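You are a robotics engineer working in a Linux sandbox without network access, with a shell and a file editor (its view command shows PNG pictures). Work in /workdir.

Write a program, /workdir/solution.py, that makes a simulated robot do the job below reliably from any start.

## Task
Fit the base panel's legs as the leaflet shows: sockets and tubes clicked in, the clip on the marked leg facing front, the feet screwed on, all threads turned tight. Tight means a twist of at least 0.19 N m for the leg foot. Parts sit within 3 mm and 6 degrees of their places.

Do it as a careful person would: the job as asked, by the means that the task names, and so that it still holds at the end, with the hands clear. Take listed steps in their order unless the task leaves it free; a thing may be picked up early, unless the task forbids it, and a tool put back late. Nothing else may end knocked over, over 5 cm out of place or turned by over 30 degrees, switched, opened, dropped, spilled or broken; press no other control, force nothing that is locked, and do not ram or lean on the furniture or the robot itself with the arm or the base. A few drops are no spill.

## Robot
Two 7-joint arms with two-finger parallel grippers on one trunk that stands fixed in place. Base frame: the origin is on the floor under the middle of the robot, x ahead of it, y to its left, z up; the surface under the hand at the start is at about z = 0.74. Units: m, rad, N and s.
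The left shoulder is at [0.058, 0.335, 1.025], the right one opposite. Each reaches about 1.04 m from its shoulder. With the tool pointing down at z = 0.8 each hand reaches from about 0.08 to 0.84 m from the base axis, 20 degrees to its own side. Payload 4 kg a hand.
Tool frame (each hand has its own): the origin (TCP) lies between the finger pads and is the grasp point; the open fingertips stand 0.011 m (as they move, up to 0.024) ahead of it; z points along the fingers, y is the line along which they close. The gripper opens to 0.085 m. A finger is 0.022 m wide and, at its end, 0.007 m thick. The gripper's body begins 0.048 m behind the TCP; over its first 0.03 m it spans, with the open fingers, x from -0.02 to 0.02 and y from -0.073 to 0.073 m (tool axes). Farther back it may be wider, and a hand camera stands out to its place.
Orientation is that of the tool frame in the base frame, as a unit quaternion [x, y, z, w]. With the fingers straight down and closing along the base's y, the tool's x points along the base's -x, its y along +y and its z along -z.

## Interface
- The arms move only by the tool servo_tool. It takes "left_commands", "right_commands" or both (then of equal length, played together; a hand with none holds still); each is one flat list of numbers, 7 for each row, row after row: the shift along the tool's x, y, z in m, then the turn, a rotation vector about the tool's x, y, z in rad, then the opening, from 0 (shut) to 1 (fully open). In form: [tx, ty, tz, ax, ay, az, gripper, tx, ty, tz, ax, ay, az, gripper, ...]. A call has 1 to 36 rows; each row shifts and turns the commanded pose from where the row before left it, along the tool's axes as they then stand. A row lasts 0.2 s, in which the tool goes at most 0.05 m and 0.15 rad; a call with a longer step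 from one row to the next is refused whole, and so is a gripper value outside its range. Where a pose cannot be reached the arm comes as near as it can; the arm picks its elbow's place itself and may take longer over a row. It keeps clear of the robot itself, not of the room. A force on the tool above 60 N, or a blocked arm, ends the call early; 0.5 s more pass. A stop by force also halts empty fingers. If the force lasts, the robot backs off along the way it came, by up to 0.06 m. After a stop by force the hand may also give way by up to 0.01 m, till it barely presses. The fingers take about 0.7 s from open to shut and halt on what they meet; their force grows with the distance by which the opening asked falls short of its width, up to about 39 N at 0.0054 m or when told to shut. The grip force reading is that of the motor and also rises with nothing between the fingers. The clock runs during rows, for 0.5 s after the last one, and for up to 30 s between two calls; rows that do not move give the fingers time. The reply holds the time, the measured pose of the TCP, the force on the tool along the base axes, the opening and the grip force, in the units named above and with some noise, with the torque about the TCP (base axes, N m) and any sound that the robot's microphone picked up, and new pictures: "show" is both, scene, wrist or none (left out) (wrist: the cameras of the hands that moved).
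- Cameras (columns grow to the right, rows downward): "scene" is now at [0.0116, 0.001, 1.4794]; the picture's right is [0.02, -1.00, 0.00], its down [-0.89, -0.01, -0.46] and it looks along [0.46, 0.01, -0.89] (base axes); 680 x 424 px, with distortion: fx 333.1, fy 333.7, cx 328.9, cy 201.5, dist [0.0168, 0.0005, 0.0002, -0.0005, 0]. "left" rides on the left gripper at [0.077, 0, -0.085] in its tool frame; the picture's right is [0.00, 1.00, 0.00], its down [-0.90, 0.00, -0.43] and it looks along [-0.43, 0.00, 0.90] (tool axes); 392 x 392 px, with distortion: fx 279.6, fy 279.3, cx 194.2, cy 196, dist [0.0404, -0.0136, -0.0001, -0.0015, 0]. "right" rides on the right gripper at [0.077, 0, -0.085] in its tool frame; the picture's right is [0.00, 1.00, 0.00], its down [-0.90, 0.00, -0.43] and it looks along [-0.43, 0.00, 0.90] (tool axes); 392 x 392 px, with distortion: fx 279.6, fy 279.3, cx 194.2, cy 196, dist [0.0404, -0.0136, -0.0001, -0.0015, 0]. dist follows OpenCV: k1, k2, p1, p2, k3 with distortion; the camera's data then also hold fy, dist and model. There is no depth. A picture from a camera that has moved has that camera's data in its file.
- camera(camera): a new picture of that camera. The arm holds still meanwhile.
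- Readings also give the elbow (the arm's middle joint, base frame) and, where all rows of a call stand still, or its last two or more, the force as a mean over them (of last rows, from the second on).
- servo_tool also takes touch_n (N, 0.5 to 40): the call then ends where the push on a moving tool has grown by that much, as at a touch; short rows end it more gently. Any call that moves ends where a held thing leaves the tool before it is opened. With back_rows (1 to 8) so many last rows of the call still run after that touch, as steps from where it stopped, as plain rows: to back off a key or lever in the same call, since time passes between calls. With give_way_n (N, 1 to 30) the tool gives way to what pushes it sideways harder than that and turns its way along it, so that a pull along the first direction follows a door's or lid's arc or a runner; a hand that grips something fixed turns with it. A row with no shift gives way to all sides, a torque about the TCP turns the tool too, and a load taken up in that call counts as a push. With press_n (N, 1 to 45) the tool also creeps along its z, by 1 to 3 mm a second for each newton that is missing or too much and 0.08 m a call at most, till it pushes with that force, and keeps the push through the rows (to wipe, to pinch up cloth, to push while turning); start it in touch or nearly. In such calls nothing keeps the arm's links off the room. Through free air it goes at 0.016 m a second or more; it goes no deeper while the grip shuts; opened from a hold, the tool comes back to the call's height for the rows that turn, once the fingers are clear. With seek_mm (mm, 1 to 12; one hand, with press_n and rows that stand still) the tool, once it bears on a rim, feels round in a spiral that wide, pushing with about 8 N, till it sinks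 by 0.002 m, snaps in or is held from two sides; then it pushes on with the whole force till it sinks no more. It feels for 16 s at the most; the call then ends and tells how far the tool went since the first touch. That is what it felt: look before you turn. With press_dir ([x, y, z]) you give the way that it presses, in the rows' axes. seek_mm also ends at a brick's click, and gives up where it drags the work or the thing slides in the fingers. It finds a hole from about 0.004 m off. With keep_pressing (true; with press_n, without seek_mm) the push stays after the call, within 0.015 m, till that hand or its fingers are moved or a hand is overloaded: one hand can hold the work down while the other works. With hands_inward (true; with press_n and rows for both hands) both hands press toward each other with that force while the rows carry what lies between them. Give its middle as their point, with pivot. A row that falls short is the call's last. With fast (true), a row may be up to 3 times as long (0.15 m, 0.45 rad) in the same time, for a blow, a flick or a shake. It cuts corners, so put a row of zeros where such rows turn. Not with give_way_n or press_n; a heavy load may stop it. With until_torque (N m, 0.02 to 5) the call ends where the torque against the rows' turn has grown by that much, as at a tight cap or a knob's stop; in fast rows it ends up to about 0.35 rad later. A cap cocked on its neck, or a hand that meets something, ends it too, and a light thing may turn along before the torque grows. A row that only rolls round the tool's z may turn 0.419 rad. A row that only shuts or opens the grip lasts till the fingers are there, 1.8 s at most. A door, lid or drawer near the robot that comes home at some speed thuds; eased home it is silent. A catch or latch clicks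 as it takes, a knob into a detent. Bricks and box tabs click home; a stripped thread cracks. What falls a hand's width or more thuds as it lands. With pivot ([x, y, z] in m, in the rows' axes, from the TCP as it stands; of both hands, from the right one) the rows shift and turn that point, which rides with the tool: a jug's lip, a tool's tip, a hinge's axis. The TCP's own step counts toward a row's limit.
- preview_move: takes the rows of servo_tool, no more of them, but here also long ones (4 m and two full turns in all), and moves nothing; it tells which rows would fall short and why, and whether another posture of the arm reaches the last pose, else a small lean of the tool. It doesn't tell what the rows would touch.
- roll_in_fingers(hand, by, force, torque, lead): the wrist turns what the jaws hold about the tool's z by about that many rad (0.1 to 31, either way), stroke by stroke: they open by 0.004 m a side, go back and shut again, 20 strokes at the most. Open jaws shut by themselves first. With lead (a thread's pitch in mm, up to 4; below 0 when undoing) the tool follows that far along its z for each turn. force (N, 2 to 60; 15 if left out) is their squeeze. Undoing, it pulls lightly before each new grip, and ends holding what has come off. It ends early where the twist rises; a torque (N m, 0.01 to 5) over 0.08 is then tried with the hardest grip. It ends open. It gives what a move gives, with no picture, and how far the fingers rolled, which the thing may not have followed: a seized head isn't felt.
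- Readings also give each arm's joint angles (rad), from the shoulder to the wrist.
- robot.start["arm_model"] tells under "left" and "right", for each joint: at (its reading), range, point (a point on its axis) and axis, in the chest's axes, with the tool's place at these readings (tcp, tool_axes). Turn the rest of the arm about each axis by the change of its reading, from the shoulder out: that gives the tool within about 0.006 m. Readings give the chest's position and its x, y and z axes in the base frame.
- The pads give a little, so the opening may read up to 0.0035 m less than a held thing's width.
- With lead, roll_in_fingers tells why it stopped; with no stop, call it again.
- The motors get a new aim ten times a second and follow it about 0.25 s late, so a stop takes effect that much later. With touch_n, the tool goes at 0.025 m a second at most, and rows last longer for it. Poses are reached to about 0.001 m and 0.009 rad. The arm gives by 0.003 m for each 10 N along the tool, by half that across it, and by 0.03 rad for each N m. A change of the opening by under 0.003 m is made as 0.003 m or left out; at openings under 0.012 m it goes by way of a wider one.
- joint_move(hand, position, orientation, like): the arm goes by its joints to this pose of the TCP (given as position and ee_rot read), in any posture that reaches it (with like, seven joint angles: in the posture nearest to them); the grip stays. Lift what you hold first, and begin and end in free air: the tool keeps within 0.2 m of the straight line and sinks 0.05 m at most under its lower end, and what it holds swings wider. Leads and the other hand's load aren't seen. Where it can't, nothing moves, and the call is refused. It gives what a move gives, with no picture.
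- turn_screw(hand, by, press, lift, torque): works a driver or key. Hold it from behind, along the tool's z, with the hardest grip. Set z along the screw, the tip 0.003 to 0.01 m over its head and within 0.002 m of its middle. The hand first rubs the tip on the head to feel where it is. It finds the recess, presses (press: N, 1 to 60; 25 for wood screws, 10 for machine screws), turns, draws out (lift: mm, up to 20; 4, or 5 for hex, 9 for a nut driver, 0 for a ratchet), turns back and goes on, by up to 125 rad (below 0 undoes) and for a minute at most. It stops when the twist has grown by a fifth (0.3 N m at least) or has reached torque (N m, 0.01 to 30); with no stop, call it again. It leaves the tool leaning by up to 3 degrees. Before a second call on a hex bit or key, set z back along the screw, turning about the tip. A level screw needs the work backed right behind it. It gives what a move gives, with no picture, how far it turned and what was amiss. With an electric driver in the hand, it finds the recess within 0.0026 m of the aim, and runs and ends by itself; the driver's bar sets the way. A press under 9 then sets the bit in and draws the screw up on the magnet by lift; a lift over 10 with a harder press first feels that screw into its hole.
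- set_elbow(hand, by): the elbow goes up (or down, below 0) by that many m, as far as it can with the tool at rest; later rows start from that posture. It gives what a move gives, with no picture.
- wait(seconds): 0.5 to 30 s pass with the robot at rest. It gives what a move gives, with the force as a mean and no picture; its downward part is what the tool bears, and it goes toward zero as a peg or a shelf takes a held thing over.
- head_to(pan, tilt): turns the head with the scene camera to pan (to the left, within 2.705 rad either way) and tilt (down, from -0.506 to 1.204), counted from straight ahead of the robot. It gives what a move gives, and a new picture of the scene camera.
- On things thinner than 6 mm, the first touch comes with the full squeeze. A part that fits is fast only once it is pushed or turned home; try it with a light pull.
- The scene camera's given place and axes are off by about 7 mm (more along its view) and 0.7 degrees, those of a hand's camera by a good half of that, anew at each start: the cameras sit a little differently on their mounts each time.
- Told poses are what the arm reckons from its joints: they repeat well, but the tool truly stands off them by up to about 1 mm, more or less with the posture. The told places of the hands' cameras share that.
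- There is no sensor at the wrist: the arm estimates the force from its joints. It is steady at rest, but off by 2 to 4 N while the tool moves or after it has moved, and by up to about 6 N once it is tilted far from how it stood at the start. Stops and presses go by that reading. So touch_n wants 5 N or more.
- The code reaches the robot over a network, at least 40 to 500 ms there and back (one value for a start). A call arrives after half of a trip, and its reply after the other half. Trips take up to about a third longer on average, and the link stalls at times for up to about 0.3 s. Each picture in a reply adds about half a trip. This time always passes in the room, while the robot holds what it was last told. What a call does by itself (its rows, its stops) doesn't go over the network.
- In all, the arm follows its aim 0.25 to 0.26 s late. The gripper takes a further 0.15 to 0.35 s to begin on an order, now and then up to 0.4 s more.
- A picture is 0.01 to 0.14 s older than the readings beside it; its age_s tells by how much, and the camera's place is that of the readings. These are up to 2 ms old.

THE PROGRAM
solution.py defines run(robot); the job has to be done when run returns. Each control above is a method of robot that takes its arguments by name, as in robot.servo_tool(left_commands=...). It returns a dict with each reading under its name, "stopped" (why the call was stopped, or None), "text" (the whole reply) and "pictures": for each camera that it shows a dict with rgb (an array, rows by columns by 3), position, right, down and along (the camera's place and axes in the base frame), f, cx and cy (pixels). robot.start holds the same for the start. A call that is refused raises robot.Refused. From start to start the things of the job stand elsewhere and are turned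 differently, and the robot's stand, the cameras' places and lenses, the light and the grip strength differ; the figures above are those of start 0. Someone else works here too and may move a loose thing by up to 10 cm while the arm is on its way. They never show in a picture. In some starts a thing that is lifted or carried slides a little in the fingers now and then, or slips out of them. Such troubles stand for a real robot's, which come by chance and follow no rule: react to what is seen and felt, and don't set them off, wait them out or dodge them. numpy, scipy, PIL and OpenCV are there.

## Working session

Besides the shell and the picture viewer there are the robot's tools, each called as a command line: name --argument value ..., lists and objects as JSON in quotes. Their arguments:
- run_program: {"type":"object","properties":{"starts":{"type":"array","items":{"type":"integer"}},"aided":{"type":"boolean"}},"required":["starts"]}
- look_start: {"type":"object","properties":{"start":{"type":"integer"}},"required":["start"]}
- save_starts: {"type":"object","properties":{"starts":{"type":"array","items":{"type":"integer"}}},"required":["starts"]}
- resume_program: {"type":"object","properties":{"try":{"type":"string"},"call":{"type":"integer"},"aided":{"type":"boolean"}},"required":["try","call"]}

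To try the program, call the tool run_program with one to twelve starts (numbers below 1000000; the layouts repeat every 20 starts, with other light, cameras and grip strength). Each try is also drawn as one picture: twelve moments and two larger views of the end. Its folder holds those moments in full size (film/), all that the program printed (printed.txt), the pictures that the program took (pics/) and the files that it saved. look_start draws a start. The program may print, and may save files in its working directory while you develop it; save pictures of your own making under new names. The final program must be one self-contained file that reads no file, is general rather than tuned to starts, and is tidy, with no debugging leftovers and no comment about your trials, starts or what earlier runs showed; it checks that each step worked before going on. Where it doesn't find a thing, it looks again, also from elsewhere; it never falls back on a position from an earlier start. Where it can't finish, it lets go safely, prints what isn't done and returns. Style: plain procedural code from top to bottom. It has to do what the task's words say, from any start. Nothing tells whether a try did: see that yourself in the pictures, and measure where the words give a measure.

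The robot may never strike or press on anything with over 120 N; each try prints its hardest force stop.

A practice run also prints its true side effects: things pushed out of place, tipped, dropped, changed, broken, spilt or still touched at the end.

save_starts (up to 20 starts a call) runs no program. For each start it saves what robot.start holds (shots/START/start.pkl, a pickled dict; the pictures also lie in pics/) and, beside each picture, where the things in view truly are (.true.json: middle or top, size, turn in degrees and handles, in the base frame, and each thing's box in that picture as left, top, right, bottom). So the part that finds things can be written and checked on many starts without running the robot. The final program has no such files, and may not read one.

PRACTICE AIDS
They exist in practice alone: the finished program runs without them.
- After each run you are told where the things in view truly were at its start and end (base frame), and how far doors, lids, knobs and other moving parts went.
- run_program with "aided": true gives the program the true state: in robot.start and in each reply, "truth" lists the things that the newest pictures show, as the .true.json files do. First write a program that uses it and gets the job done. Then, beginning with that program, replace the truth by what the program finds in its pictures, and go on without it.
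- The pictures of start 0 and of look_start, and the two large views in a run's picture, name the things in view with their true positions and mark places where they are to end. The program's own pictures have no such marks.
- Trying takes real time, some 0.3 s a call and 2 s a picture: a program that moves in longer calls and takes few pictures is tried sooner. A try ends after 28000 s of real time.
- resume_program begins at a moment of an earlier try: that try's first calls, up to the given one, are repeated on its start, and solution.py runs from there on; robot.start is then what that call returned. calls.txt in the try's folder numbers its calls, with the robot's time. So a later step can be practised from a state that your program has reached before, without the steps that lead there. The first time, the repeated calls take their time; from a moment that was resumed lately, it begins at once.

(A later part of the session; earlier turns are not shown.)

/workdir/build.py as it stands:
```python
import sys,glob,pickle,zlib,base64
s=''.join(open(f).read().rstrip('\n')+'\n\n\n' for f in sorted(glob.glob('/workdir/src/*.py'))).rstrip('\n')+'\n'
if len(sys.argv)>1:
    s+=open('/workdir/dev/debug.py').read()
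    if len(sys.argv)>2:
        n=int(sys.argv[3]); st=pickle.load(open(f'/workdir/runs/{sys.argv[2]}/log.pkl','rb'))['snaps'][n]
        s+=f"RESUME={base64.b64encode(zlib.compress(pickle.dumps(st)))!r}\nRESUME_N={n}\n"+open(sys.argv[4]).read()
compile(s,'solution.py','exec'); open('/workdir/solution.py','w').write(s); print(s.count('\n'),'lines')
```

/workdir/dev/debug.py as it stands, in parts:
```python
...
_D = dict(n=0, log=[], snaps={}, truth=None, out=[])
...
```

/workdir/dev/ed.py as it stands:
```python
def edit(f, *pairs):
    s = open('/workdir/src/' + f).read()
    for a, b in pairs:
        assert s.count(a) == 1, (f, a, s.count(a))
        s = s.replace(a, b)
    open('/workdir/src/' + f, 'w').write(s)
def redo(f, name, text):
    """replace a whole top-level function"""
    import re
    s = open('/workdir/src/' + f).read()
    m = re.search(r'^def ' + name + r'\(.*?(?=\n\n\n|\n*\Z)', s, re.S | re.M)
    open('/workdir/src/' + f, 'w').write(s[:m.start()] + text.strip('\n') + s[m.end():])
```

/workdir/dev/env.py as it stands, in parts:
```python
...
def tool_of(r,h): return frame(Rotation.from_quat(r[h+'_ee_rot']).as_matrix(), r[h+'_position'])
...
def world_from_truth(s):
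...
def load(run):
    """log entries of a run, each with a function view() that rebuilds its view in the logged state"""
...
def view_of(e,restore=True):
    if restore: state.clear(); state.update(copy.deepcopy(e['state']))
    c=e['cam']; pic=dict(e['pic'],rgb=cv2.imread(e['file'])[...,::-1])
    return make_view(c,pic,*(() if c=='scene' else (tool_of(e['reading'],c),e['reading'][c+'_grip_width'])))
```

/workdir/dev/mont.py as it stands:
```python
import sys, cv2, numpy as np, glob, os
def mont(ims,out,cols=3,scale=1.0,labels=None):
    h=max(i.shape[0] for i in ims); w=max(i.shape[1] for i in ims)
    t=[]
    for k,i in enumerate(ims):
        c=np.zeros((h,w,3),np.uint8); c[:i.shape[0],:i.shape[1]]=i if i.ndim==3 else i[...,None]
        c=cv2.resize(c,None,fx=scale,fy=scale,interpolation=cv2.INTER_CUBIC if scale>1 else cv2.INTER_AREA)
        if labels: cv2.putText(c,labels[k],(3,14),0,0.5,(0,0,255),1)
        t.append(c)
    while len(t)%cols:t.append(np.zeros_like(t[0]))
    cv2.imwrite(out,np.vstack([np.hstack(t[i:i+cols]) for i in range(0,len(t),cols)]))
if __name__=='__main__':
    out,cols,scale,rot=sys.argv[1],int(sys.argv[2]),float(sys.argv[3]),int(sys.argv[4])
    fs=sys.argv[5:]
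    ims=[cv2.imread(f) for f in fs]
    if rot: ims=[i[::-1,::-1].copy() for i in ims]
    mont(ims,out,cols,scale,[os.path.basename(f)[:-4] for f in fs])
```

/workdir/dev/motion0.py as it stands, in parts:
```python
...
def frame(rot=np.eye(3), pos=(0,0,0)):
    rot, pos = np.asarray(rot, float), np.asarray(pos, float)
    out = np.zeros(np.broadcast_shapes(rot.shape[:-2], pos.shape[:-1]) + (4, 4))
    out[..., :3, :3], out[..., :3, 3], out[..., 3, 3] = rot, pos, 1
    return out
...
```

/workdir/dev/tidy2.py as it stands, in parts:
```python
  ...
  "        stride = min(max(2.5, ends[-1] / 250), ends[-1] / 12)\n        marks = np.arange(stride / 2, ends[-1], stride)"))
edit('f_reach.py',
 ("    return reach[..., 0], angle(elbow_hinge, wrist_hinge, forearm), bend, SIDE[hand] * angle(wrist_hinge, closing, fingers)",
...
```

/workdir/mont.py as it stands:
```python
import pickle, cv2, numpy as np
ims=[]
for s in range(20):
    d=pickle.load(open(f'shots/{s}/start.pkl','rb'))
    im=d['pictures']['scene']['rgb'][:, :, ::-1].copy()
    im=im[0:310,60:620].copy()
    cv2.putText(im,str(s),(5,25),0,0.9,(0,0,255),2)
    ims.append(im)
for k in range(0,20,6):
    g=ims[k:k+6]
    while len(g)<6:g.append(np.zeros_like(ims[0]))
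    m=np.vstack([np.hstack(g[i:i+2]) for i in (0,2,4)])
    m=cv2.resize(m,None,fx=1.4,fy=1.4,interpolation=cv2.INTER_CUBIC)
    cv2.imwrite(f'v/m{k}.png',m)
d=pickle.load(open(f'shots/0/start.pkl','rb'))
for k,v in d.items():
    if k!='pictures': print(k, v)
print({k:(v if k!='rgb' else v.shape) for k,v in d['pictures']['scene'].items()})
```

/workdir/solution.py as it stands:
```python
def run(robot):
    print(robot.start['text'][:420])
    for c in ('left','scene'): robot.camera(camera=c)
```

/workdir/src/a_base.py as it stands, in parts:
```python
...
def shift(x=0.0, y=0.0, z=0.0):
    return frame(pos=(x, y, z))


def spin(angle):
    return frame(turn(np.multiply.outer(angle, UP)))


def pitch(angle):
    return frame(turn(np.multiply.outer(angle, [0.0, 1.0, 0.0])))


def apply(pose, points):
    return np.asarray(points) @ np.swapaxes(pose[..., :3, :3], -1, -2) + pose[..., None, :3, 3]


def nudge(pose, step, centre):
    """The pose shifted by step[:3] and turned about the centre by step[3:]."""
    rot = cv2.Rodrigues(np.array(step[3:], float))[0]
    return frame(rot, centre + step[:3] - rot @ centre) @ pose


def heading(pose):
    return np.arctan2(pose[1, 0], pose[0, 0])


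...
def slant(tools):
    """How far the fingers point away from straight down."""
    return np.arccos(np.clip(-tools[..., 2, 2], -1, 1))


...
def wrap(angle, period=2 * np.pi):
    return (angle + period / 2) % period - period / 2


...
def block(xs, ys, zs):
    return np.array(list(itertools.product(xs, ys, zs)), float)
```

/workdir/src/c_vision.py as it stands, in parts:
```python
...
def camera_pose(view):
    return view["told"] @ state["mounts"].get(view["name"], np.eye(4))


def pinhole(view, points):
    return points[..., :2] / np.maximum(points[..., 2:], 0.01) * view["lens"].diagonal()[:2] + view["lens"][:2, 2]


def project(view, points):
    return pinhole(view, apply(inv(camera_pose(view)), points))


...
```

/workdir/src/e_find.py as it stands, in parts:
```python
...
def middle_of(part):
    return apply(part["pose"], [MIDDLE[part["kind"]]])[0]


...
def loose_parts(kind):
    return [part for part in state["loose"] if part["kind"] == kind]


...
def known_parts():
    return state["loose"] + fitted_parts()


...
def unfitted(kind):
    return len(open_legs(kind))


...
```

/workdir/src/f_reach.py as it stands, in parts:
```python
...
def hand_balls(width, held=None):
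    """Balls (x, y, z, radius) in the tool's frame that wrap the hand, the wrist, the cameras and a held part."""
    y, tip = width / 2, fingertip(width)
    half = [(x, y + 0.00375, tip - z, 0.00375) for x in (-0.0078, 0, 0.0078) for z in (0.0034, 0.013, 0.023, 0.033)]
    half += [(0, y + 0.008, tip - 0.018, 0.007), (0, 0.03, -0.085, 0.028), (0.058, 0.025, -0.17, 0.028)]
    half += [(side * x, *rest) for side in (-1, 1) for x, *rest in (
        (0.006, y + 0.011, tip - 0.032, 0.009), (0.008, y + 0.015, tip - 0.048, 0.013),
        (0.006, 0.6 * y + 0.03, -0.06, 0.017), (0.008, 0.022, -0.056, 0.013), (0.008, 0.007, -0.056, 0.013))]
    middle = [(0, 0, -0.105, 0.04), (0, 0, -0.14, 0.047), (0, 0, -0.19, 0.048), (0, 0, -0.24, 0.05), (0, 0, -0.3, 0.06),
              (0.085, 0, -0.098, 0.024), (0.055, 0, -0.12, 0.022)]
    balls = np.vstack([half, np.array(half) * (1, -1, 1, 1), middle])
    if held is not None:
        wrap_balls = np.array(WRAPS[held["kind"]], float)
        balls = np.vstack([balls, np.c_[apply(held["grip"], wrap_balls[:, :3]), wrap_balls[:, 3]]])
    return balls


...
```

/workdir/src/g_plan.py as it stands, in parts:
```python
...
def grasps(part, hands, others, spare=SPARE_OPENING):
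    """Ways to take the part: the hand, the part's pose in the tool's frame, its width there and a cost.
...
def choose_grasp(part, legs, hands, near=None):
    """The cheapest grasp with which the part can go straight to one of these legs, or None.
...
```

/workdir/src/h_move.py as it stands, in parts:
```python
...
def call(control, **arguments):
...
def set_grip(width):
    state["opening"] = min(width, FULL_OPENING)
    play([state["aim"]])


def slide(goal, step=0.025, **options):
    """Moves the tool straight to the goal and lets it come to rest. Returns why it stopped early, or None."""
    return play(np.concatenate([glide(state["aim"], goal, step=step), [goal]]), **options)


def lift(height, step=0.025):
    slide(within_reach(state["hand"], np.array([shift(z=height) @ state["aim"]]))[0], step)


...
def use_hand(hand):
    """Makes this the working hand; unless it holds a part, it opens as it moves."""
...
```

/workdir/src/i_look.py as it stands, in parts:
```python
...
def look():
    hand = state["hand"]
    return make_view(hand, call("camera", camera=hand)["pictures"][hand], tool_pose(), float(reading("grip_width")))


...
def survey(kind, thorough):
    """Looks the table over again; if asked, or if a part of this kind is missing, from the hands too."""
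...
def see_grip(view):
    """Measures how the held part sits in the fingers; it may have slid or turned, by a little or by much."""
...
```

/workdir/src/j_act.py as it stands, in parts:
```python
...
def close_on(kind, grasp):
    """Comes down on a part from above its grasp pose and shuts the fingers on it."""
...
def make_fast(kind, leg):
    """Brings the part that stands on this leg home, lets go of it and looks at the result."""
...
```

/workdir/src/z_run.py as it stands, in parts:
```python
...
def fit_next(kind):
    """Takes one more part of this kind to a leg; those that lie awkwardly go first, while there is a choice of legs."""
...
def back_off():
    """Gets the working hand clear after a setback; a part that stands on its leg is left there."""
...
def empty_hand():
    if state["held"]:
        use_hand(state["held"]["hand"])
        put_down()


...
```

resume_program --try "043_start114" --call 434

```text
start 114: the program ran to its end; ended at 1087 s after 2 calls; force stops 0; side effects: none; picture: runs/045_start114/film.png
truly, at the start (base frame, m): unit base panel middle [0.406, -0.08, 0.749], turned -93.0 degrees; leg clip middle [0.606, 0.335, 0.751], turned 42.0 degrees; leg socket middle [0.337, 0.32, 0.761], turned -103.0 degrees; leg tube middle [0.642, 0.163, 0.756], turned -95.0 degrees; leg foot middle [0.305, -0.361, 0.767], turned -82.0 degrees; leg socket middle [0.317, 0.238, 0.761], turned -103.0 degrees; leg tube middle [0.566, -0.308, 0.79], turned -99.0 degrees; leg foot middle [0.297, -0.519, 0.759], turned -144.0 degrees; leg socket middle [0.419, 0.301, 0.761], turned -103.0 degrees; leg tube middle [0.585, 0.202, 0.79], turned -80.0 degrees; leg foot middle [0.513, -0.386, 0.764], turned -111.0 degrees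; leg socket middle [0.4, 0.218, 0.761], turned -103.0 degrees; leg tube middle [0.499, -0.308, 0.79], turned -104.0 degrees; leg foot middle [0.52, -0.529, 0.764], turned 158.0 degrees; leaflet middle [0.726, -0.194, 0.873], turned -93.0 degrees; socket board middle [0.368, 0.269, 0.746], turned -103.0 degrees
truly, at the end (base frame, m): unit base panel middle [0.407, -0.081, 0.749], turned -93.0 degrees; leg clip middle [0.606, 0.335, 0.751], turned 42.0 degrees; leg socket middle [0.489, -0.221, 0.767], turned -93.0 degrees; leg tube middle [0.504, 0.049, 0.813], turned 11.0 degrees; leg foot middle [0.305, -0.361, 0.767], turned -82.0 degrees; leg socket middle [0.31, -0.211, 0.767], turned -93.0 degrees; leg tube middle [0.566, -0.308, 0.79], turned -99.0 degrees; leg foot middle [0.297, -0.519, 0.759], turned -144.0 degrees; leg socket middle [0.504, 0.049, 0.767], turned -93.0 degrees; leg tube middle [0.438, -0.304, 0.766], turned -1.0 degrees; leg foot middle [0.513, -0.386, 0.764], turned -111.0 degrees; leg socket middle [0.324, 0.059, 0.767], turned 87.0 degrees; leg tube middle [0.499, -0.308, 0.79], turned -104.0 degrees; leg foot middle [0.52, -0.529, 0.764], turned 158.0 degrees; leaflet middle [0.726, -0.194, 0.873], turned -93.0 degrees; socket board middle [0.368, 0.269, 0.746], turned -103.0 degrees
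time: 1086.3
left_position: [0.4648, -0.056, 0.7977]
left_ee_rot: [-0.505, 0.829, -0.127, -0.204]
left_ft_force: [-0.7, -1.2, 1.0]
left_moment: [0.21, -0.18, -0.2]
left_grip_width: 0.0472
left_grip_force: 0.2
left_joint angles: [-0.012, 1.141, -1.023, 1.496, 0.571, 0.822, 1.087]
left_elbow: [0.44, 0.343, 1.2053]
right_position: [0.2703, -0.6201, 1.08]
right_ee_rot: [0.866, 0.499, 0.001, -0.002]
right_ft_force: [0.7,
```

```bash
cd /workdir; python build.py; ls runs/045_start114/pics runs/045_start114/film | head -30; python - <<'E'
import cv2,glob,numpy as np
a=cv2.imread(sorted(glob.glob('runs/045_start114/pics/*scene.png'))[-1]); b=cv2.imread(sorted(glob.glob('runs/045_start114/pics/*left.png'))[-1])
a=cv2.resize(a[80:280,220:460],None,fx=3.92,fy=3.92,interpolation=cv2.INTER_CUBIC)
cv2.imwrite('v/c45.png',np.hstack([a,cv2.resize(b,(784,784))]))
E
```

```text
2025 lines
runs/045_start114/film:
00_804s.png
01_847s.png
02_847s.png
03_892s.png
04_941s.png
05_941s.png
06_994s.png
07_994s.png
08_1054s.png
09_1086s.png
10_1086s.png
11_1087s.png

runs/045_start114/pics:
494_left.json
494_left.png
495_scene.json
495_scene.png
```

View /workdir/v/c45.png

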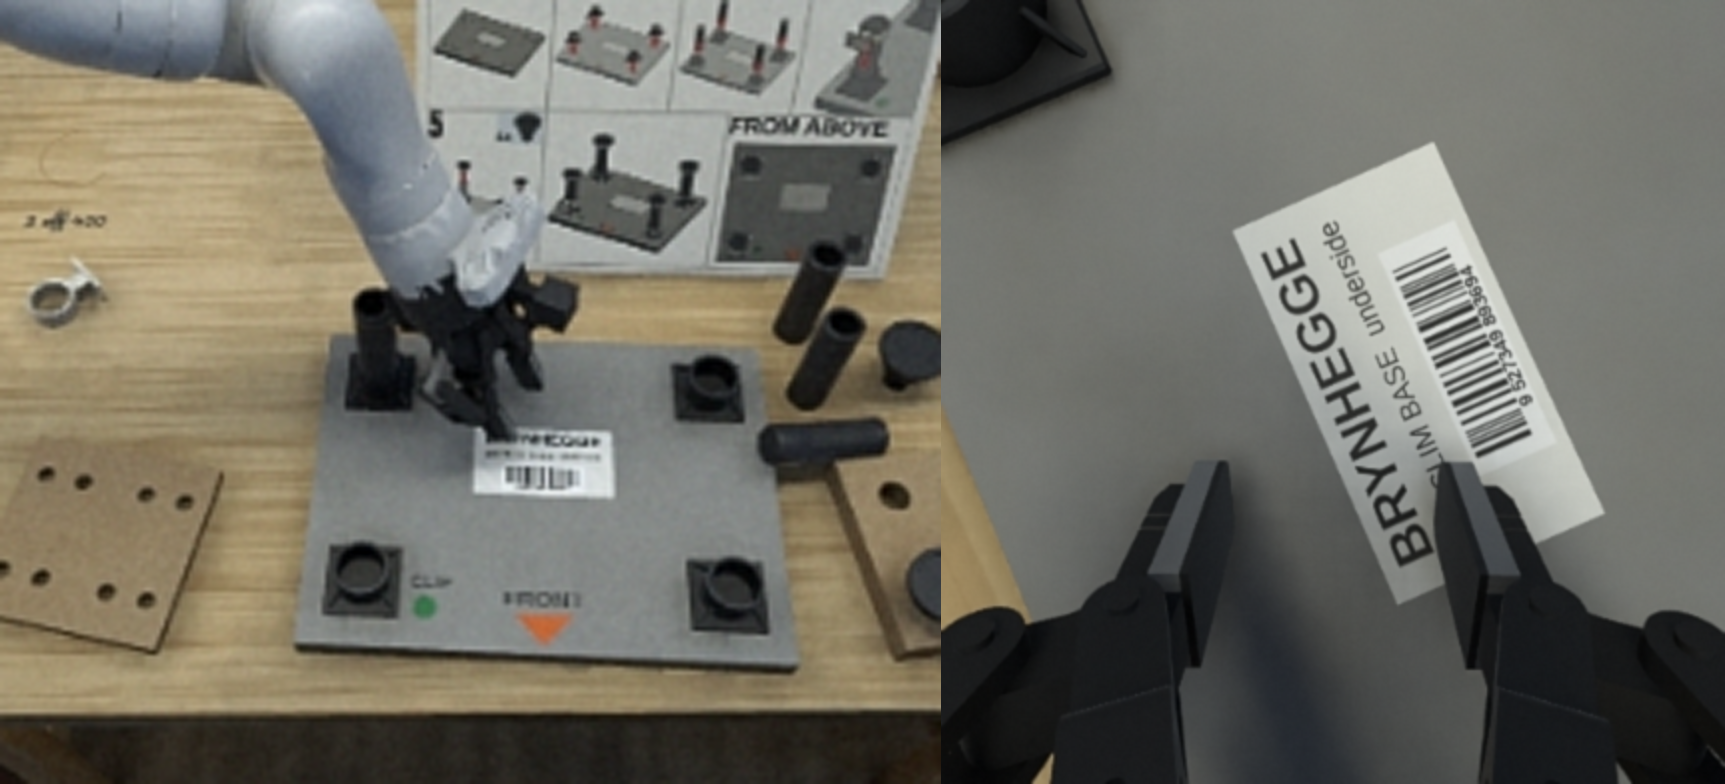

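```bash
cd /workdir; cat > dev/r_hand.py <<'E'
def resumed():
    state['hand'] = None
    for hand in SIDE:
        use_hand(hand); s = SIDE[hand]
        for tw, lean in ((90, -50), (90, 0), (0, 0), (180, 0)):
            with suppress(Setback):
                state['opening'] = 0.047
                go(shift(0.42, 0.03 * s, 1.02) @ pitch(np.radians(-60)) @ spin(np.radians(tw * s + lean * s)) @ frame(DOWN))
                call('camera', camera='scene'); _D['log'][-1]['tag'] = hand
E
grep -n "=====\|survey$" runs/042_start114/trace.txt | head -3; grep -n "890.0" runs/042_start114/calls.txt; python build.py d 042_start114 67 dev/r_hand.py
```

```text
2:  67  890.0 survey
8:  78  922.4 ===== tube loose ttcffft cpu 29
37: 114 1012.6 survey
371:371 890.0 s joint_move
2143 lines
```

resume_program --try "036_start114" --call 339

```text
start 114: the program ran to its end; ended at 861 s after 20 calls; force stops 0; side effects: none; picture: runs/046_start114/film.png
truly, at the start (base frame, m): unit base panel middle [0.406, -0.08, 0.749], turned -93.0 degrees; leg clip middle [0.606, 0.335, 0.751], turned 42.0 degrees; leg socket middle [0.337, 0.32, 0.761], turned -103.0 degrees; leg tube middle [0.642, 0.163, 0.756], turned -95.0 degrees; leg foot middle [0.305, -0.361, 0.767], turned -82.0 degrees; leg socket middle [0.317, 0.238, 0.761], turned -103.0 degrees; leg tube middle [0.566, -0.308, 0.79], turned -99.0 degrees; leg foot middle [0.297, -0.519, 0.759], turned -144.0 degrees; leg socket middle [0.419, 0.301, 0.761], turned -103.0 degrees; leg tube middle [0.585, 0.202, 0.79], turned -80.0 degrees; leg foot middle [0.513, -0.386, 0.764], turned -111.0 degrees; leg socket middle [0.4, 0.218, 0.761], turned -103.0 degrees; leg tube middle [0.499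, -0.308, 0.79], turned -104.0 degrees; leg foot middle [0.52, -0.529, 0.764], turned 158.0 degrees; leaflet middle [0.726, -0.194, 0.873], turned -93.0 degrees; socket board middle [0.368, 0.269, 0.746], turned -103.0 degrees
truly, at the end (base frame, m): unit base panel middle [0.407, -0.081, 0.749], turned -93.0 degrees; leg clip middle [0.606, 0.335, 0.751], turned 42.0 degrees; leg socket middle [0.489, -0.221, 0.767], turned -93.0 degrees; leg tube middle [0.504, 0.049, 0.813], turned 11.0 degrees; leg foot middle [0.305, -0.361, 0.767], turned -82.0 degrees; leg socket middle [0.31, -0.211, 0.767], turned -93.0 degrees; leg tube middle [0.566, -0.308, 0.79], turned -99.0 degrees; leg foot middle [0.297, -0.519, 0.759], turned -144.0 degrees; leg socket middle [0.504, 0.049, 0.767], turned -93.0 degrees; leg tube middle [0.363, 0.06, 0.795], turned 145.0 degrees; leg foot middle [0.513, -0.386, 0.764], turned -111.0 degrees; leg socket middle [0.324, 0.059, 0.767], turned 87.0 degrees; leg tube middle [0.499, -0.308, 0.79], turned -104.0 degrees; leg foot middle [0.52, -0.529, 0.764], turned 158.0 degrees; leaflet middle [0.726, -0.194, 0.873], turned -93.0 degrees; socket board middle [0.368, 0.269, 0.746], turned -103.0 degrees
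fitted 5 t 860.7 calls 87
```

```bash
cd /workdir/dev; python ../build.py; cat > t_hand.py <<'E'
from env import *
L=load('046_start114'); ims=[]
for e in L:
    v=view_of(e); tool=tool_of(e['reading'],e['tag']); S=3
    im=cv2.resize(np.clip(np.dstack([v['blue'],v['green'],v['red']])**.7*190,0,255).astype(np.uint8),None,fx=S,fy=S,interpolation=cv2.INTER_CUBIC)
    B=hand_balls(0.047); c=apply(inv(camera_pose(v))@tool,B[:,:3]); uv=(pinhole(v,c)+.5)*S-.5; m=np.zeros(im.shape[:2],np.uint8)
    for p,q,r in zip(uv,c,B[:,3]): cv2.circle(m,tuple(int(k) for k in p),int(r/q[2]*v['lens'][0,0]*S),1,-1)
    im[(m>0)&~(cv2.erode(m,np.ones((3,3)))>0)]=(0,255,0)
    ims.append(cv2.getRectSubPix(im,(600,560),tuple(float(k) for k in project(v,apply(tool,[(0,0,-.11)]))[0]*S)))
print(len(ims)); ims+= [ims[0]*0]*(-len(ims)%3)
cv2.imwrite('../v/hand.png',np.vstack([np.hstack(ims[i:i+3]) for i in range(0,len(ims),3)]))
E
python t_hand.py 2>&1 | tail -3
```

```text
2025 lines
/workdir/dev/t_hand.py:5: RuntimeWarning: invalid value encountered in cast
  im=cv2.resize(np.clip(np.dstack([v['blue'],v['green'],v['red']])**.7*190,0,255).astype(np.uint8),None,fx=S,fy=S,interpolation=cv2.INTER_CUBIC)
8
```

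View /workdir/v/hand.png

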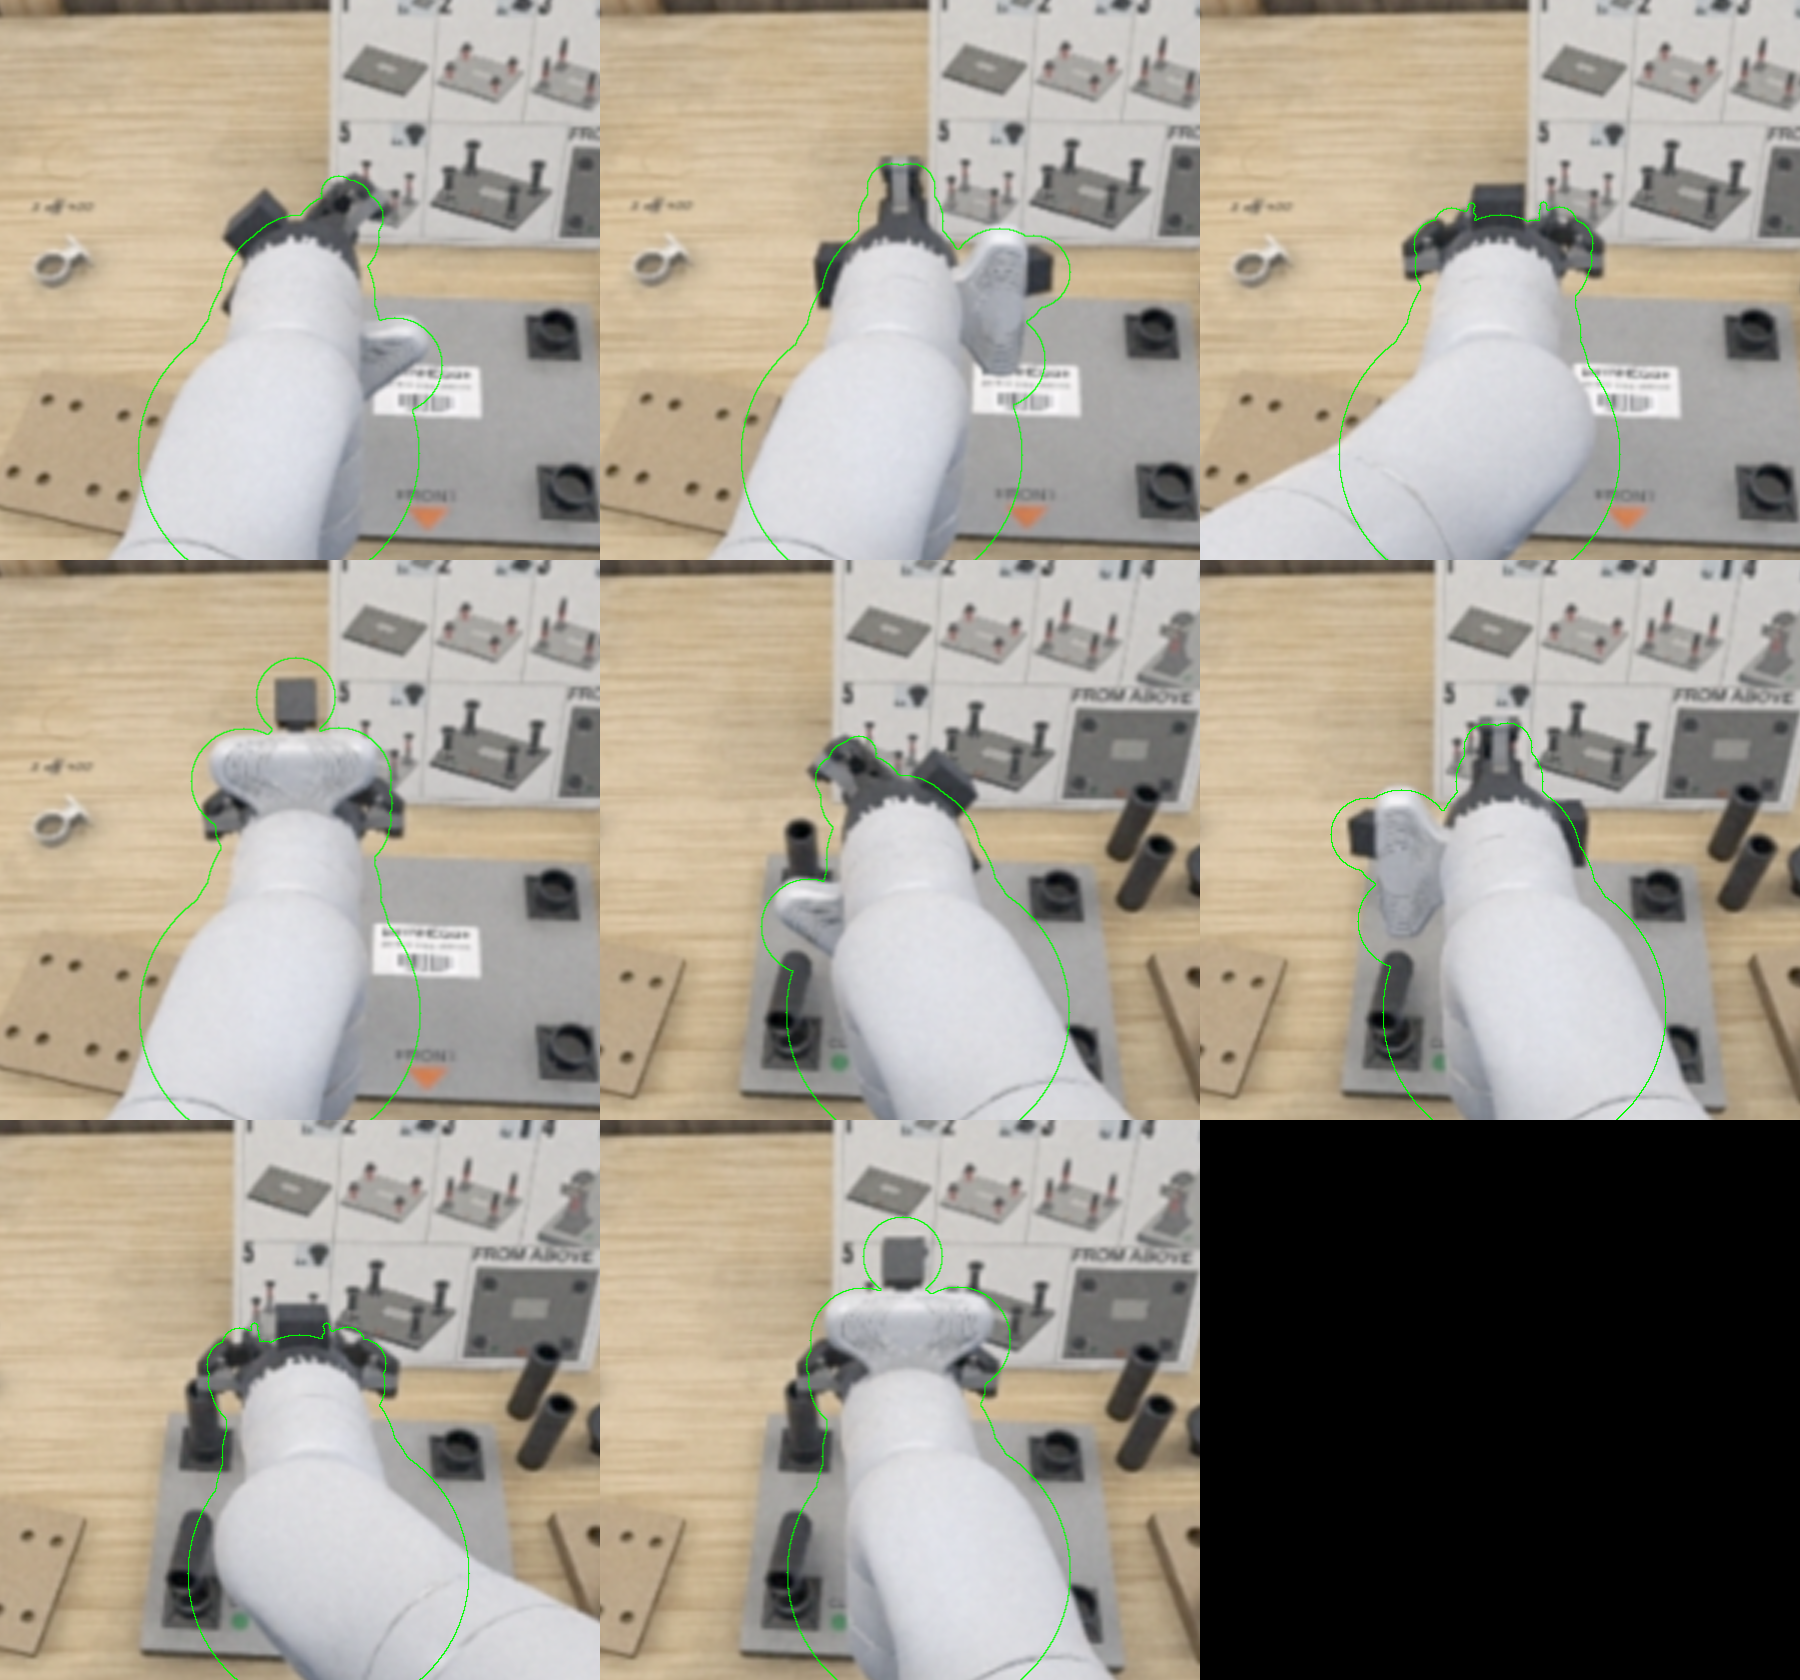

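```bash
cd /workdir/dev; python - <<'E'
from ed import *
edit('f_reach.py',('''    half += [(0, y + 0.008, tip - 0.018, 0.007), (0, 0.03, -0.085, 0.028), (0.058, 0.025, -0.17, 0.028)]
''','''    half += [(0, y + 0.008, tip - 0.018, 0.007), (0, 0.03, -0.085, 0.028), (0, 0.056, -0.08, 0.013),
             (0.058, 0.025, -0.17, 0.028), (-0.043, 0.008, -0.105, 0.017), (-0.043, 0.008, -0.122, 0.017)]
'''))
s=open('t_hand.py').read()
if 'BOX' not in s:
    s=s.replace("    ims.append(","    BOX=block((-.056,-.035),(-.016,.016),(-.128,-.098))\n    for p in (project(v,apply(tool,BOX))+.5)*S-.5: cv2.circle(im,tuple(int(k) for k in p),2,(0,0,255),-1)\n    ims.append(").replace('S=3','S=5').replace('(600,560)','(520,420)').replace('for e in L:','for e in L[:6]:')
open('t_hand.py','w').write(s)
E
python t_hand.py 2>&1 | tail -1
```

```text
6
```

View /workdir/v/hand.png

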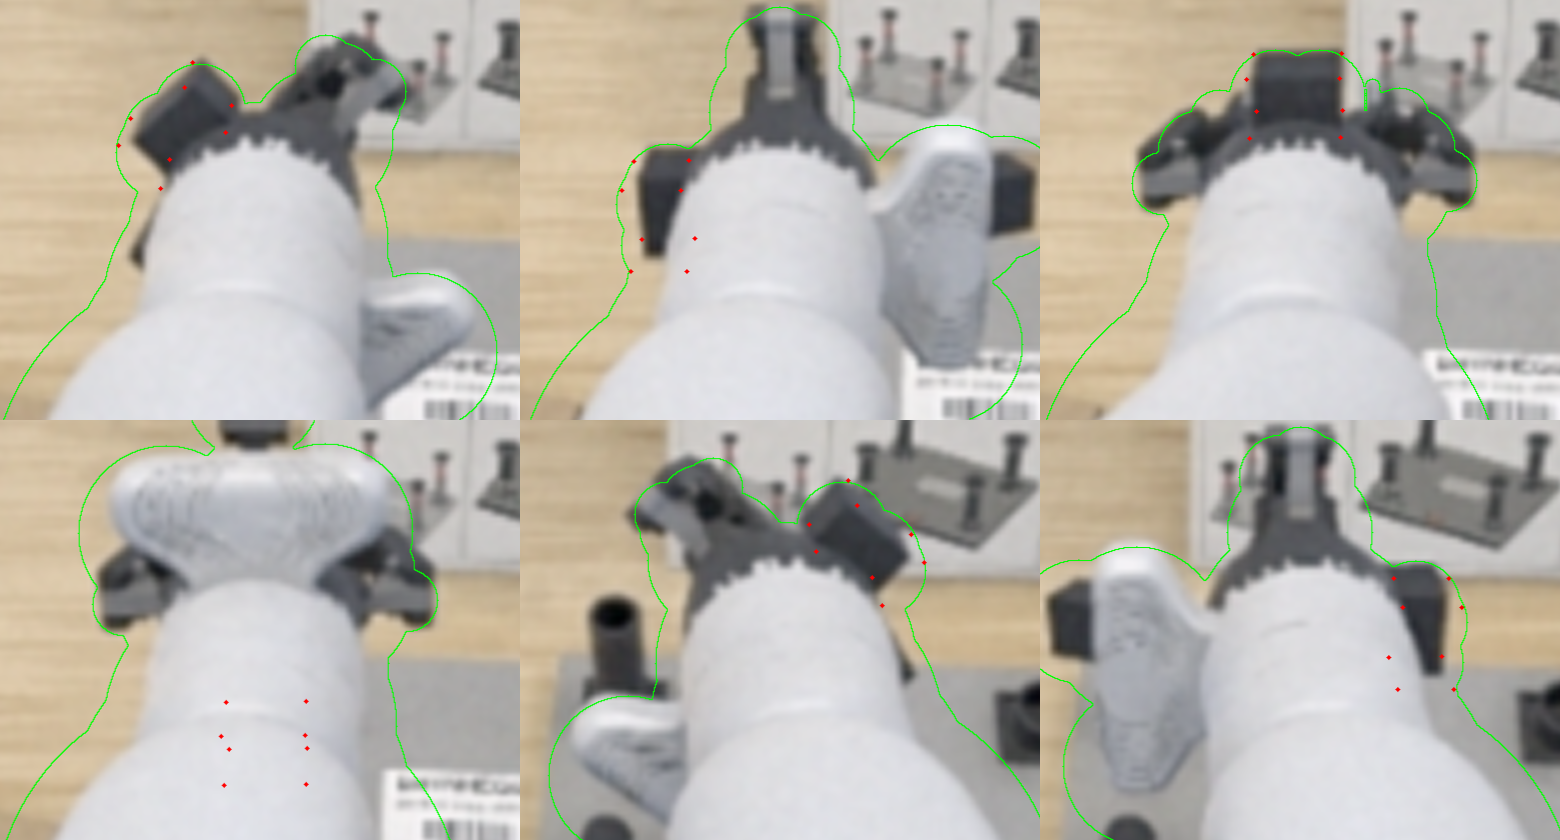

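```bash
cd /workdir/dev; python - <<'E'
from ed import *
edit('f_reach.py',('''    half += [(0, y + 0.008, tip - 0.018, 0.007), (0, 0.03, -0.085, 0.028), (0, 0.056, -0.08, 0.013),
             (0.058, 0.025, -0.17, 0.028), (-0.043, 0.008, -0.105, 0.017), (-0.043, 0.008, -0.122, 0.017)]
''','''    half += [(0, y + 0.008, tip - 0.018, 0.007), (0, 0.3 * y + 0.048, -0.058, 0.013), (0, 0.056, -0.08, 0.013),
             (0, 0.03, -0.085, 0.028), (-0.042, 0.007, -0.104, 0.018), (0.058, 0.025, -0.17, 0.028)]
'''))
E
cat > t_all.py <<'E'
from env import *
from multiprocessing import Pool
def job(s):
    world_from_truth(s); out=[]
    for kind in COUNT:
        for p in loose_parts(kind):
            for legs in ([[2],[3]] if kind=='clip' else [[0,1,2,3]]):
                g=choose_grasp(p,legs,list(SIDE)); out.append(kind[0]+('NONE' if g is None else f"{g['total']:.0f}"+'d'*(g['leg'] is None)))
        state['loose']=[p for p in state['loose'] if p['kind']!=kind]
        for l in ([2] if kind=='clip' else range(4)): state['fitted'][kind,l]=np.eye(4)
    return s,' '.join(out)
if __name__=='__main__':
    for r in Pool(2).imap(job,range(20)): print(*r,flush=True)
E
OPENBLAS_NUM_THREADS=1 timeout 560 python t_all.py
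cat > r_edge.py <<'E'
def resumed():
    part = loose_parts('tube')[0]; others = [p for p in known_parts() if p is not part]
    g = [g for g in grasps(part, ['right'], others) if slant(g['tool']) < 0.02][0]; use_hand('right'); close_on('tube', g)
    state['loose'] = [p for p in state['loose'] if p is not part]; lift(APPROACH); see_grip(look())
    side = min((-1, 1), key=lambda s: apply(state['panel'], [(s, 0, 0)])[0, 1])
    mid = apply(state['panel'], [(side * (PANEL_HALF[0] + 0.0195), 0, 0.012)])[0]
    now = state['aim'] @ state['held']['grip']; c = middle_of(dict(kind='tube', pose=now))
    a = wrap(heading(state['panel']) + np.pi / 2 - np.arctan2(now[1, 2], now[0, 2]), np.pi)
    tool = nudge(state['aim'], np.r_[mid - c, 0, 0, a], c)
    go(shift(z=0.1) @ tool); slide(tool, 0.005, touch_n=8); state['held'] = None; set_grip(0.04); lift(0.12)
    survey('tube', False)
    for _ in range(6):
        try:
            if not unfitted('tube') and not state['pending']: break
            if not state['pending']: fit_next("tube")
            if state["pending"]: make_fast(*state["pending"])
        except Setback as e:
            print(e); back_off(); survey("tube", False); empty_hand()
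E
cd ..; python build.py d 035_start63 187 dev/r_edge.py
```

```text
0 s1 s1 s1 s1 t1 t6d t6d t3 c1 c1 f1 f1 f1 f1
1 s1 s1 s1 s1 t1 t1 t5d t5d c1 c1 f5 f1 f1 f1
2 s1 s1 s1 s1 t1 t1 t4 t6d c1 c1 f1 f1 f1 f1
3 s1 s1 s1 s1 t1 t1 t1 t4 c1 c1 f1 f1 f1 f1
4 s1 s1 s1 s1 t6d t4 t1 t4 c1 c1 f1 f2 f1 f1
5 s1 s1 s1 s1 t1 t4 t1 t4 c1 c1 f1 f1 f1 f1
6 s1 s1 s1 s1 t1 t1 t1 t4 c1 c1 f1 f1 f1 f1
7 s1 s1 s1 s1 t1 t1 t1 t4d c1 c1 f1 f7d f4 f1
8 s1 s1 s1 s1 t1 t6d t3 t1 c1 c1 f1 f1 f1 f1
9 s1 s1 s1 s1 t4 t1 t6d t1 c1 c1 f1 f1 f1 f1
10 s1 s1 s1 s1 t4 t6d t4 t3 c1 c1 f4 f1 f1 f1
11 s1 s1 s1 s1 t1 t3 t1 t6d c1 c1 f1 f1 f1 f1
12 s1 s1 s1 s1 t6d t3 t4 t4 c1 c1 f1 f1 f1 f1
13 s1 s1 s1 s1 t1 t4 t6d t1 c1 c1 f1 f1 f1 f1
14 s1 s1 s1 s1 t4 t1 t1 t1 c1 c1 f1 f5 f1 f1
15 s1 s1 s1 s1 t3 t5d t1 t4d c1 c1 f1 f1 f1 f1
16 s1 s1 s1 s1 t1 t1 t1 t5d c1 c1 f1 f1 f1 f1
17 s1 s1 s1 s1 t1 tNONE t1 t5 c1 c1 f1 f1 f1 f1
18 s1 s1 s1 s1 t1 t5d t1 t3 c1 c1 f1 f1 f1 f1
19 s1 s1 s1 s1 t1 t1 t1 t4 c1 c1 f1 f1 f1 f1
2153 lines
```

resume_program --try "035_start63" --call 187 --aided true

```text
start 63: the program ran to its end; ended at 636 s after 98 calls; force stops 0; side effects: none; picture: runs/047_start63/film.png
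truly, at the start (base frame, m): unit base panel middle [0.365, -0.087, 0.749], turned -87.0 degrees; leg clip middle [0.582, 0.33, 0.751], turned -89.0 degrees; leg socket middle [0.279, 0.264, 0.761], turned -71.0 degrees; leg tube middle [0.484, 0.177, 0.79], turned -75.0 degrees; leg foot middle [0.388, -0.548, 0.764], turned 145.0 degrees; leg socket middle [0.307, 0.184, 0.761], turned -71.0 degrees; leg tube middle [0.59, -0.256, 0.79], turned -123.0 degrees; leg foot middle [0.486, -0.439, 0.764], turned 80.0 degrees; leg socket middle [0.359, 0.292, 0.761], turned -71.0 degrees; leg tube middle [0.488, 0.247, 0.79], turned -82.0 degrees; leg foot middle [0.388, -0.327, 0.767], turned -90.0 degrees; leg socket middle [0.387, 0.211, 0.761], turned -71.0 degrees; leg tube middle [0.558, -0.337, 0.756], turned -2.0 degrees; leg foot middle [0.388, -0.412, 0.767], turned -90.0 degrees; socket board middle [0.333, 0.238, 0.746], turned -71.0 degrees; leaflet middle [0.709, 0.025, 0.873], turned -105.0 degrees
truly, at the end (base frame, m): unit base panel middle [0.366, -0.087, 0.749], turned -87.0 degrees; leg clip middle [0.582, 0.33, 0.751], turned -89.0 degrees; leg socket middle [0.269, 0.044, 0.767], turned -87.0 degrees; leg tube middle [0.269, 0.044, 0.813], turned -128.0 degrees; leg foot middle [0.388, -0.548, 0.764], turned 145.0 degrees; leg socket middle [0.449, 0.052, 0.767], turned -87.0 degrees; leg tube middle [0.462, -0.218, 0.813], turned -179.0 degrees; leg foot middle [0.486, -0.439, 0.764], turned 80.0 degrees; leg socket middle [0.462, -0.218, 0.767], turned -88.0 degrees; leg tube middle [0.449, 0.052, 0.813], turned 40.0 degrees; leg foot middle [0.399, -0.088, 0.782], turned 126.0 degrees; leg socket middle [0.282, -0.226, 0.767], turned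 -88.0 degrees; leg tube middle [0.282, -0.226, 0.813], turned 10.0 degrees; leg foot middle [0.387, -0.414, 0.767], turned -91.0 degrees; foot board middle [0.345, -0.371, 0.752], turned -91.0 degrees
fitted 8 t 636.0 calls 285
```

```bash
cd /workdir; python build.py >/dev/null; grep -v "^ *[0-9]* *[0-9.]*    \|panel d\| seat \|hover\|standing tube . scene\|back_off\|survey$" runs/047_start63/trace.txt | sed 's/np.float64//g' | cut -c1-190 | head -36; grep "resumed\|close_on" runs/047_start63/trace.txt | cut -c1-200
```

```text
 193  408.1 grip slant 0 lean 90 w 0.0328 f 38.5 [-0.3739  0.3332  0.2366]
 195  409.6 see_grip d [-0.1 -0.4 -0.8] [0.  0.9 0.2] err [ 0.3  0.9 -1.2] tilt 89.3/90
 212  461.4 examine tube [ 0.387 -0.285  0.757] [('foot', (0.87), 'err [-0.3 -0.2  0. ] tilt 0.2/0'), ('tube', (0.82), 'err [-0.5 -1.1  0.3] tilt 88.1/88')] true (array([ 0.379, -0.278,  0.7
 212  461.4 surveyed tube [([0.379, -0.279, 0.771], (0.82), 88)] true [([0.379, -0.278, 0.771], 88)]
 212  461.4 ===== tube loose cfffft cpu 9
 212  461.4 take right [ 0.3877 -0.3312  0.773 ] tilt 0 leg None cost 2.0
 214  471.8 locate 1 merit 0.93 err [0.3 0.1 0.4] tilt 0.4/0 n 6
 216  477.2 locate 2 merit 0.87 err [-0.  -0.   0.5] tilt 0.7/0 n 6
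 221  486.1 grip slant 1 lean 0 w 0.0576 f 38.6 [-0.3815 -0.0174  0.824 ]
 223  488.0 see_grip d [ 2.  -0.6 -0.9] [ 0.3  1.4 -1.2] err [ 0.8 -0.6 -1.3] tilt 0.8/0
 223  488.0 put_down
 228  500.6 ===== tube loose tcffff cpu 15
 228  500.6 take right [ 0.3785 -0.2787  0.7715] tilt 88 leg None cost 10.6
 230  506.8 locate 1 merit 0.85 err [-0.9 -1.  -0.1] tilt 88.2/88 n 6
 231  515.0 go calls 1 q [-0.757  0.888 -1.52   2.224  1.1    1.126  1.792] model [ 0.33 -0.52  0.62  2.41]
 232  515.0 locate 2 merit 0.87 err [-0.3 -0.9  0.3] tilt 88.3/88 n 6
 237  523.7 grip slant 4 lean 84 w 0.0328 f 38.8 [-0.9262 -0.0494  0.1052]
 239  525.6 see_grip d [ 0.2  0.1 -0.2] [-0.   0.8 -0. ] err [ 0.6 -0.8 -0.8] tilt 87.5/88
 239  525.6 put_down
 245  543.0 ===== tube loose cfffft cpu 20
 254  566.8 examine tube [ 0.61  -0.27   0.757] [('tube', (0.82), 'err [-0.1 -1.1 -0.6] tilt 90.3/90')] true (array([ 0.608, -0.269,  0.757]), 90)
 254  566.8 take right [ 0.6079 -0.2701  0.7564] tilt 90 leg 3 cost 2.3
 256  573.5 locate 1 merit 0.97 err [-0.2 -1.1 -0.6] tilt 90.1/90 n 6
 258  579.2 locate 2 merit 0.90 err [-0.4 -1.7 -0. ] tilt 89.6/90 n 6
 263  593.1 grip slant 48 lean 42 w 0.0328 f 38.6 [ 0.0472  0.4013 -0.3327]
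 265  594.9 see_grip d [0.9 0.3 0. ] [-0.  -0.  -0.4] err [ 1.4  0.2 -1.8] tilt 90.0/90
 265  594.9 set_in 3 30
 267  604.9 go calls 2 q [-0.981  1.354 -1.625  1.894  0.644  1.326  1.307] model [0.43 0.3  1.14 2.41]
 268  604.9 see_grip d [-0.2 -0.3 -0.1] [-0.   0.1  0.4] err [ 1.  -0.9 -1.6] tilt 0.2/0
 269  607.9 go calls 1 q [-1.047  1.342 -1.613  2.133  0.665  1.169  1.23 ] model [0.36 0.33 0.97 2.47]
 271  612.0 set_in -> True h 2.6
 271  612.0 make_fast
 273  614.7 grip_standing
 274  619.6 go calls 1 q [-0.705  0.634 -1.639  2.297  0.752  1.042  0.749] model [ 0.31 -0.34  0.79  1.27]
 275  619.6 standing tube 3 right z 1.8 yaw 0.0 true z 0.814 yaw 97.0
 280  627.6 grip slant 0 lean 0 w 0.0328 f 38.6 [ 0.5871 -0.6262 -0.1549]
 192  406.1    close_on/slide {'touch_n': 8} p [ 0.5717 -0.3388  0.7723] F [ 0.3 -0.9  2. ] M [0.15 0.16 0.01] w 0.0473 j7 -0.286 []
 197  416.9    resumed/slide {'touch_n': 8} p [ 0.3887 -0.2872  0.8144] F [-0.4  3.1  2.8] M [-0.04  0.24 -0.07] w 0.0328 j7 -0.41 ["stopped in row 16 (right hand): the force on the tool changed by as
 220  484.3    close_on/slide {'touch_n': 8} p [ 0.3872 -0.3309  0.7924] F [0.7 1.3 1.5] M [-0.33  0.16 -0.07] w 0.0724 j7 0.801 []
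 236  521.8    close_on/slide {'touch_n': 8} p [ 0.376  -0.2788  0.792 ] F [0.4 0.8 1.2] M [-0.14  0.29  0.1 ] w 0.0473 j7 1.618 []
 262  591.3    close_on/slide {'touch_n': 8} p [ 0.6078 -0.2961  0.7673] F [-0.2 -0.4  1.7] M [-0.33 -0.13 -0.03] w 0.0473 j7 -1.107 []
 279  625.8    close_on/slide {'touch_n': 8} p [ 0.2826 -0.2274  0.8331] F [-0.7  1.6  0.9] M [-0.47  0.05  0.1 ] w 0.0473 j7 0.557 []
```

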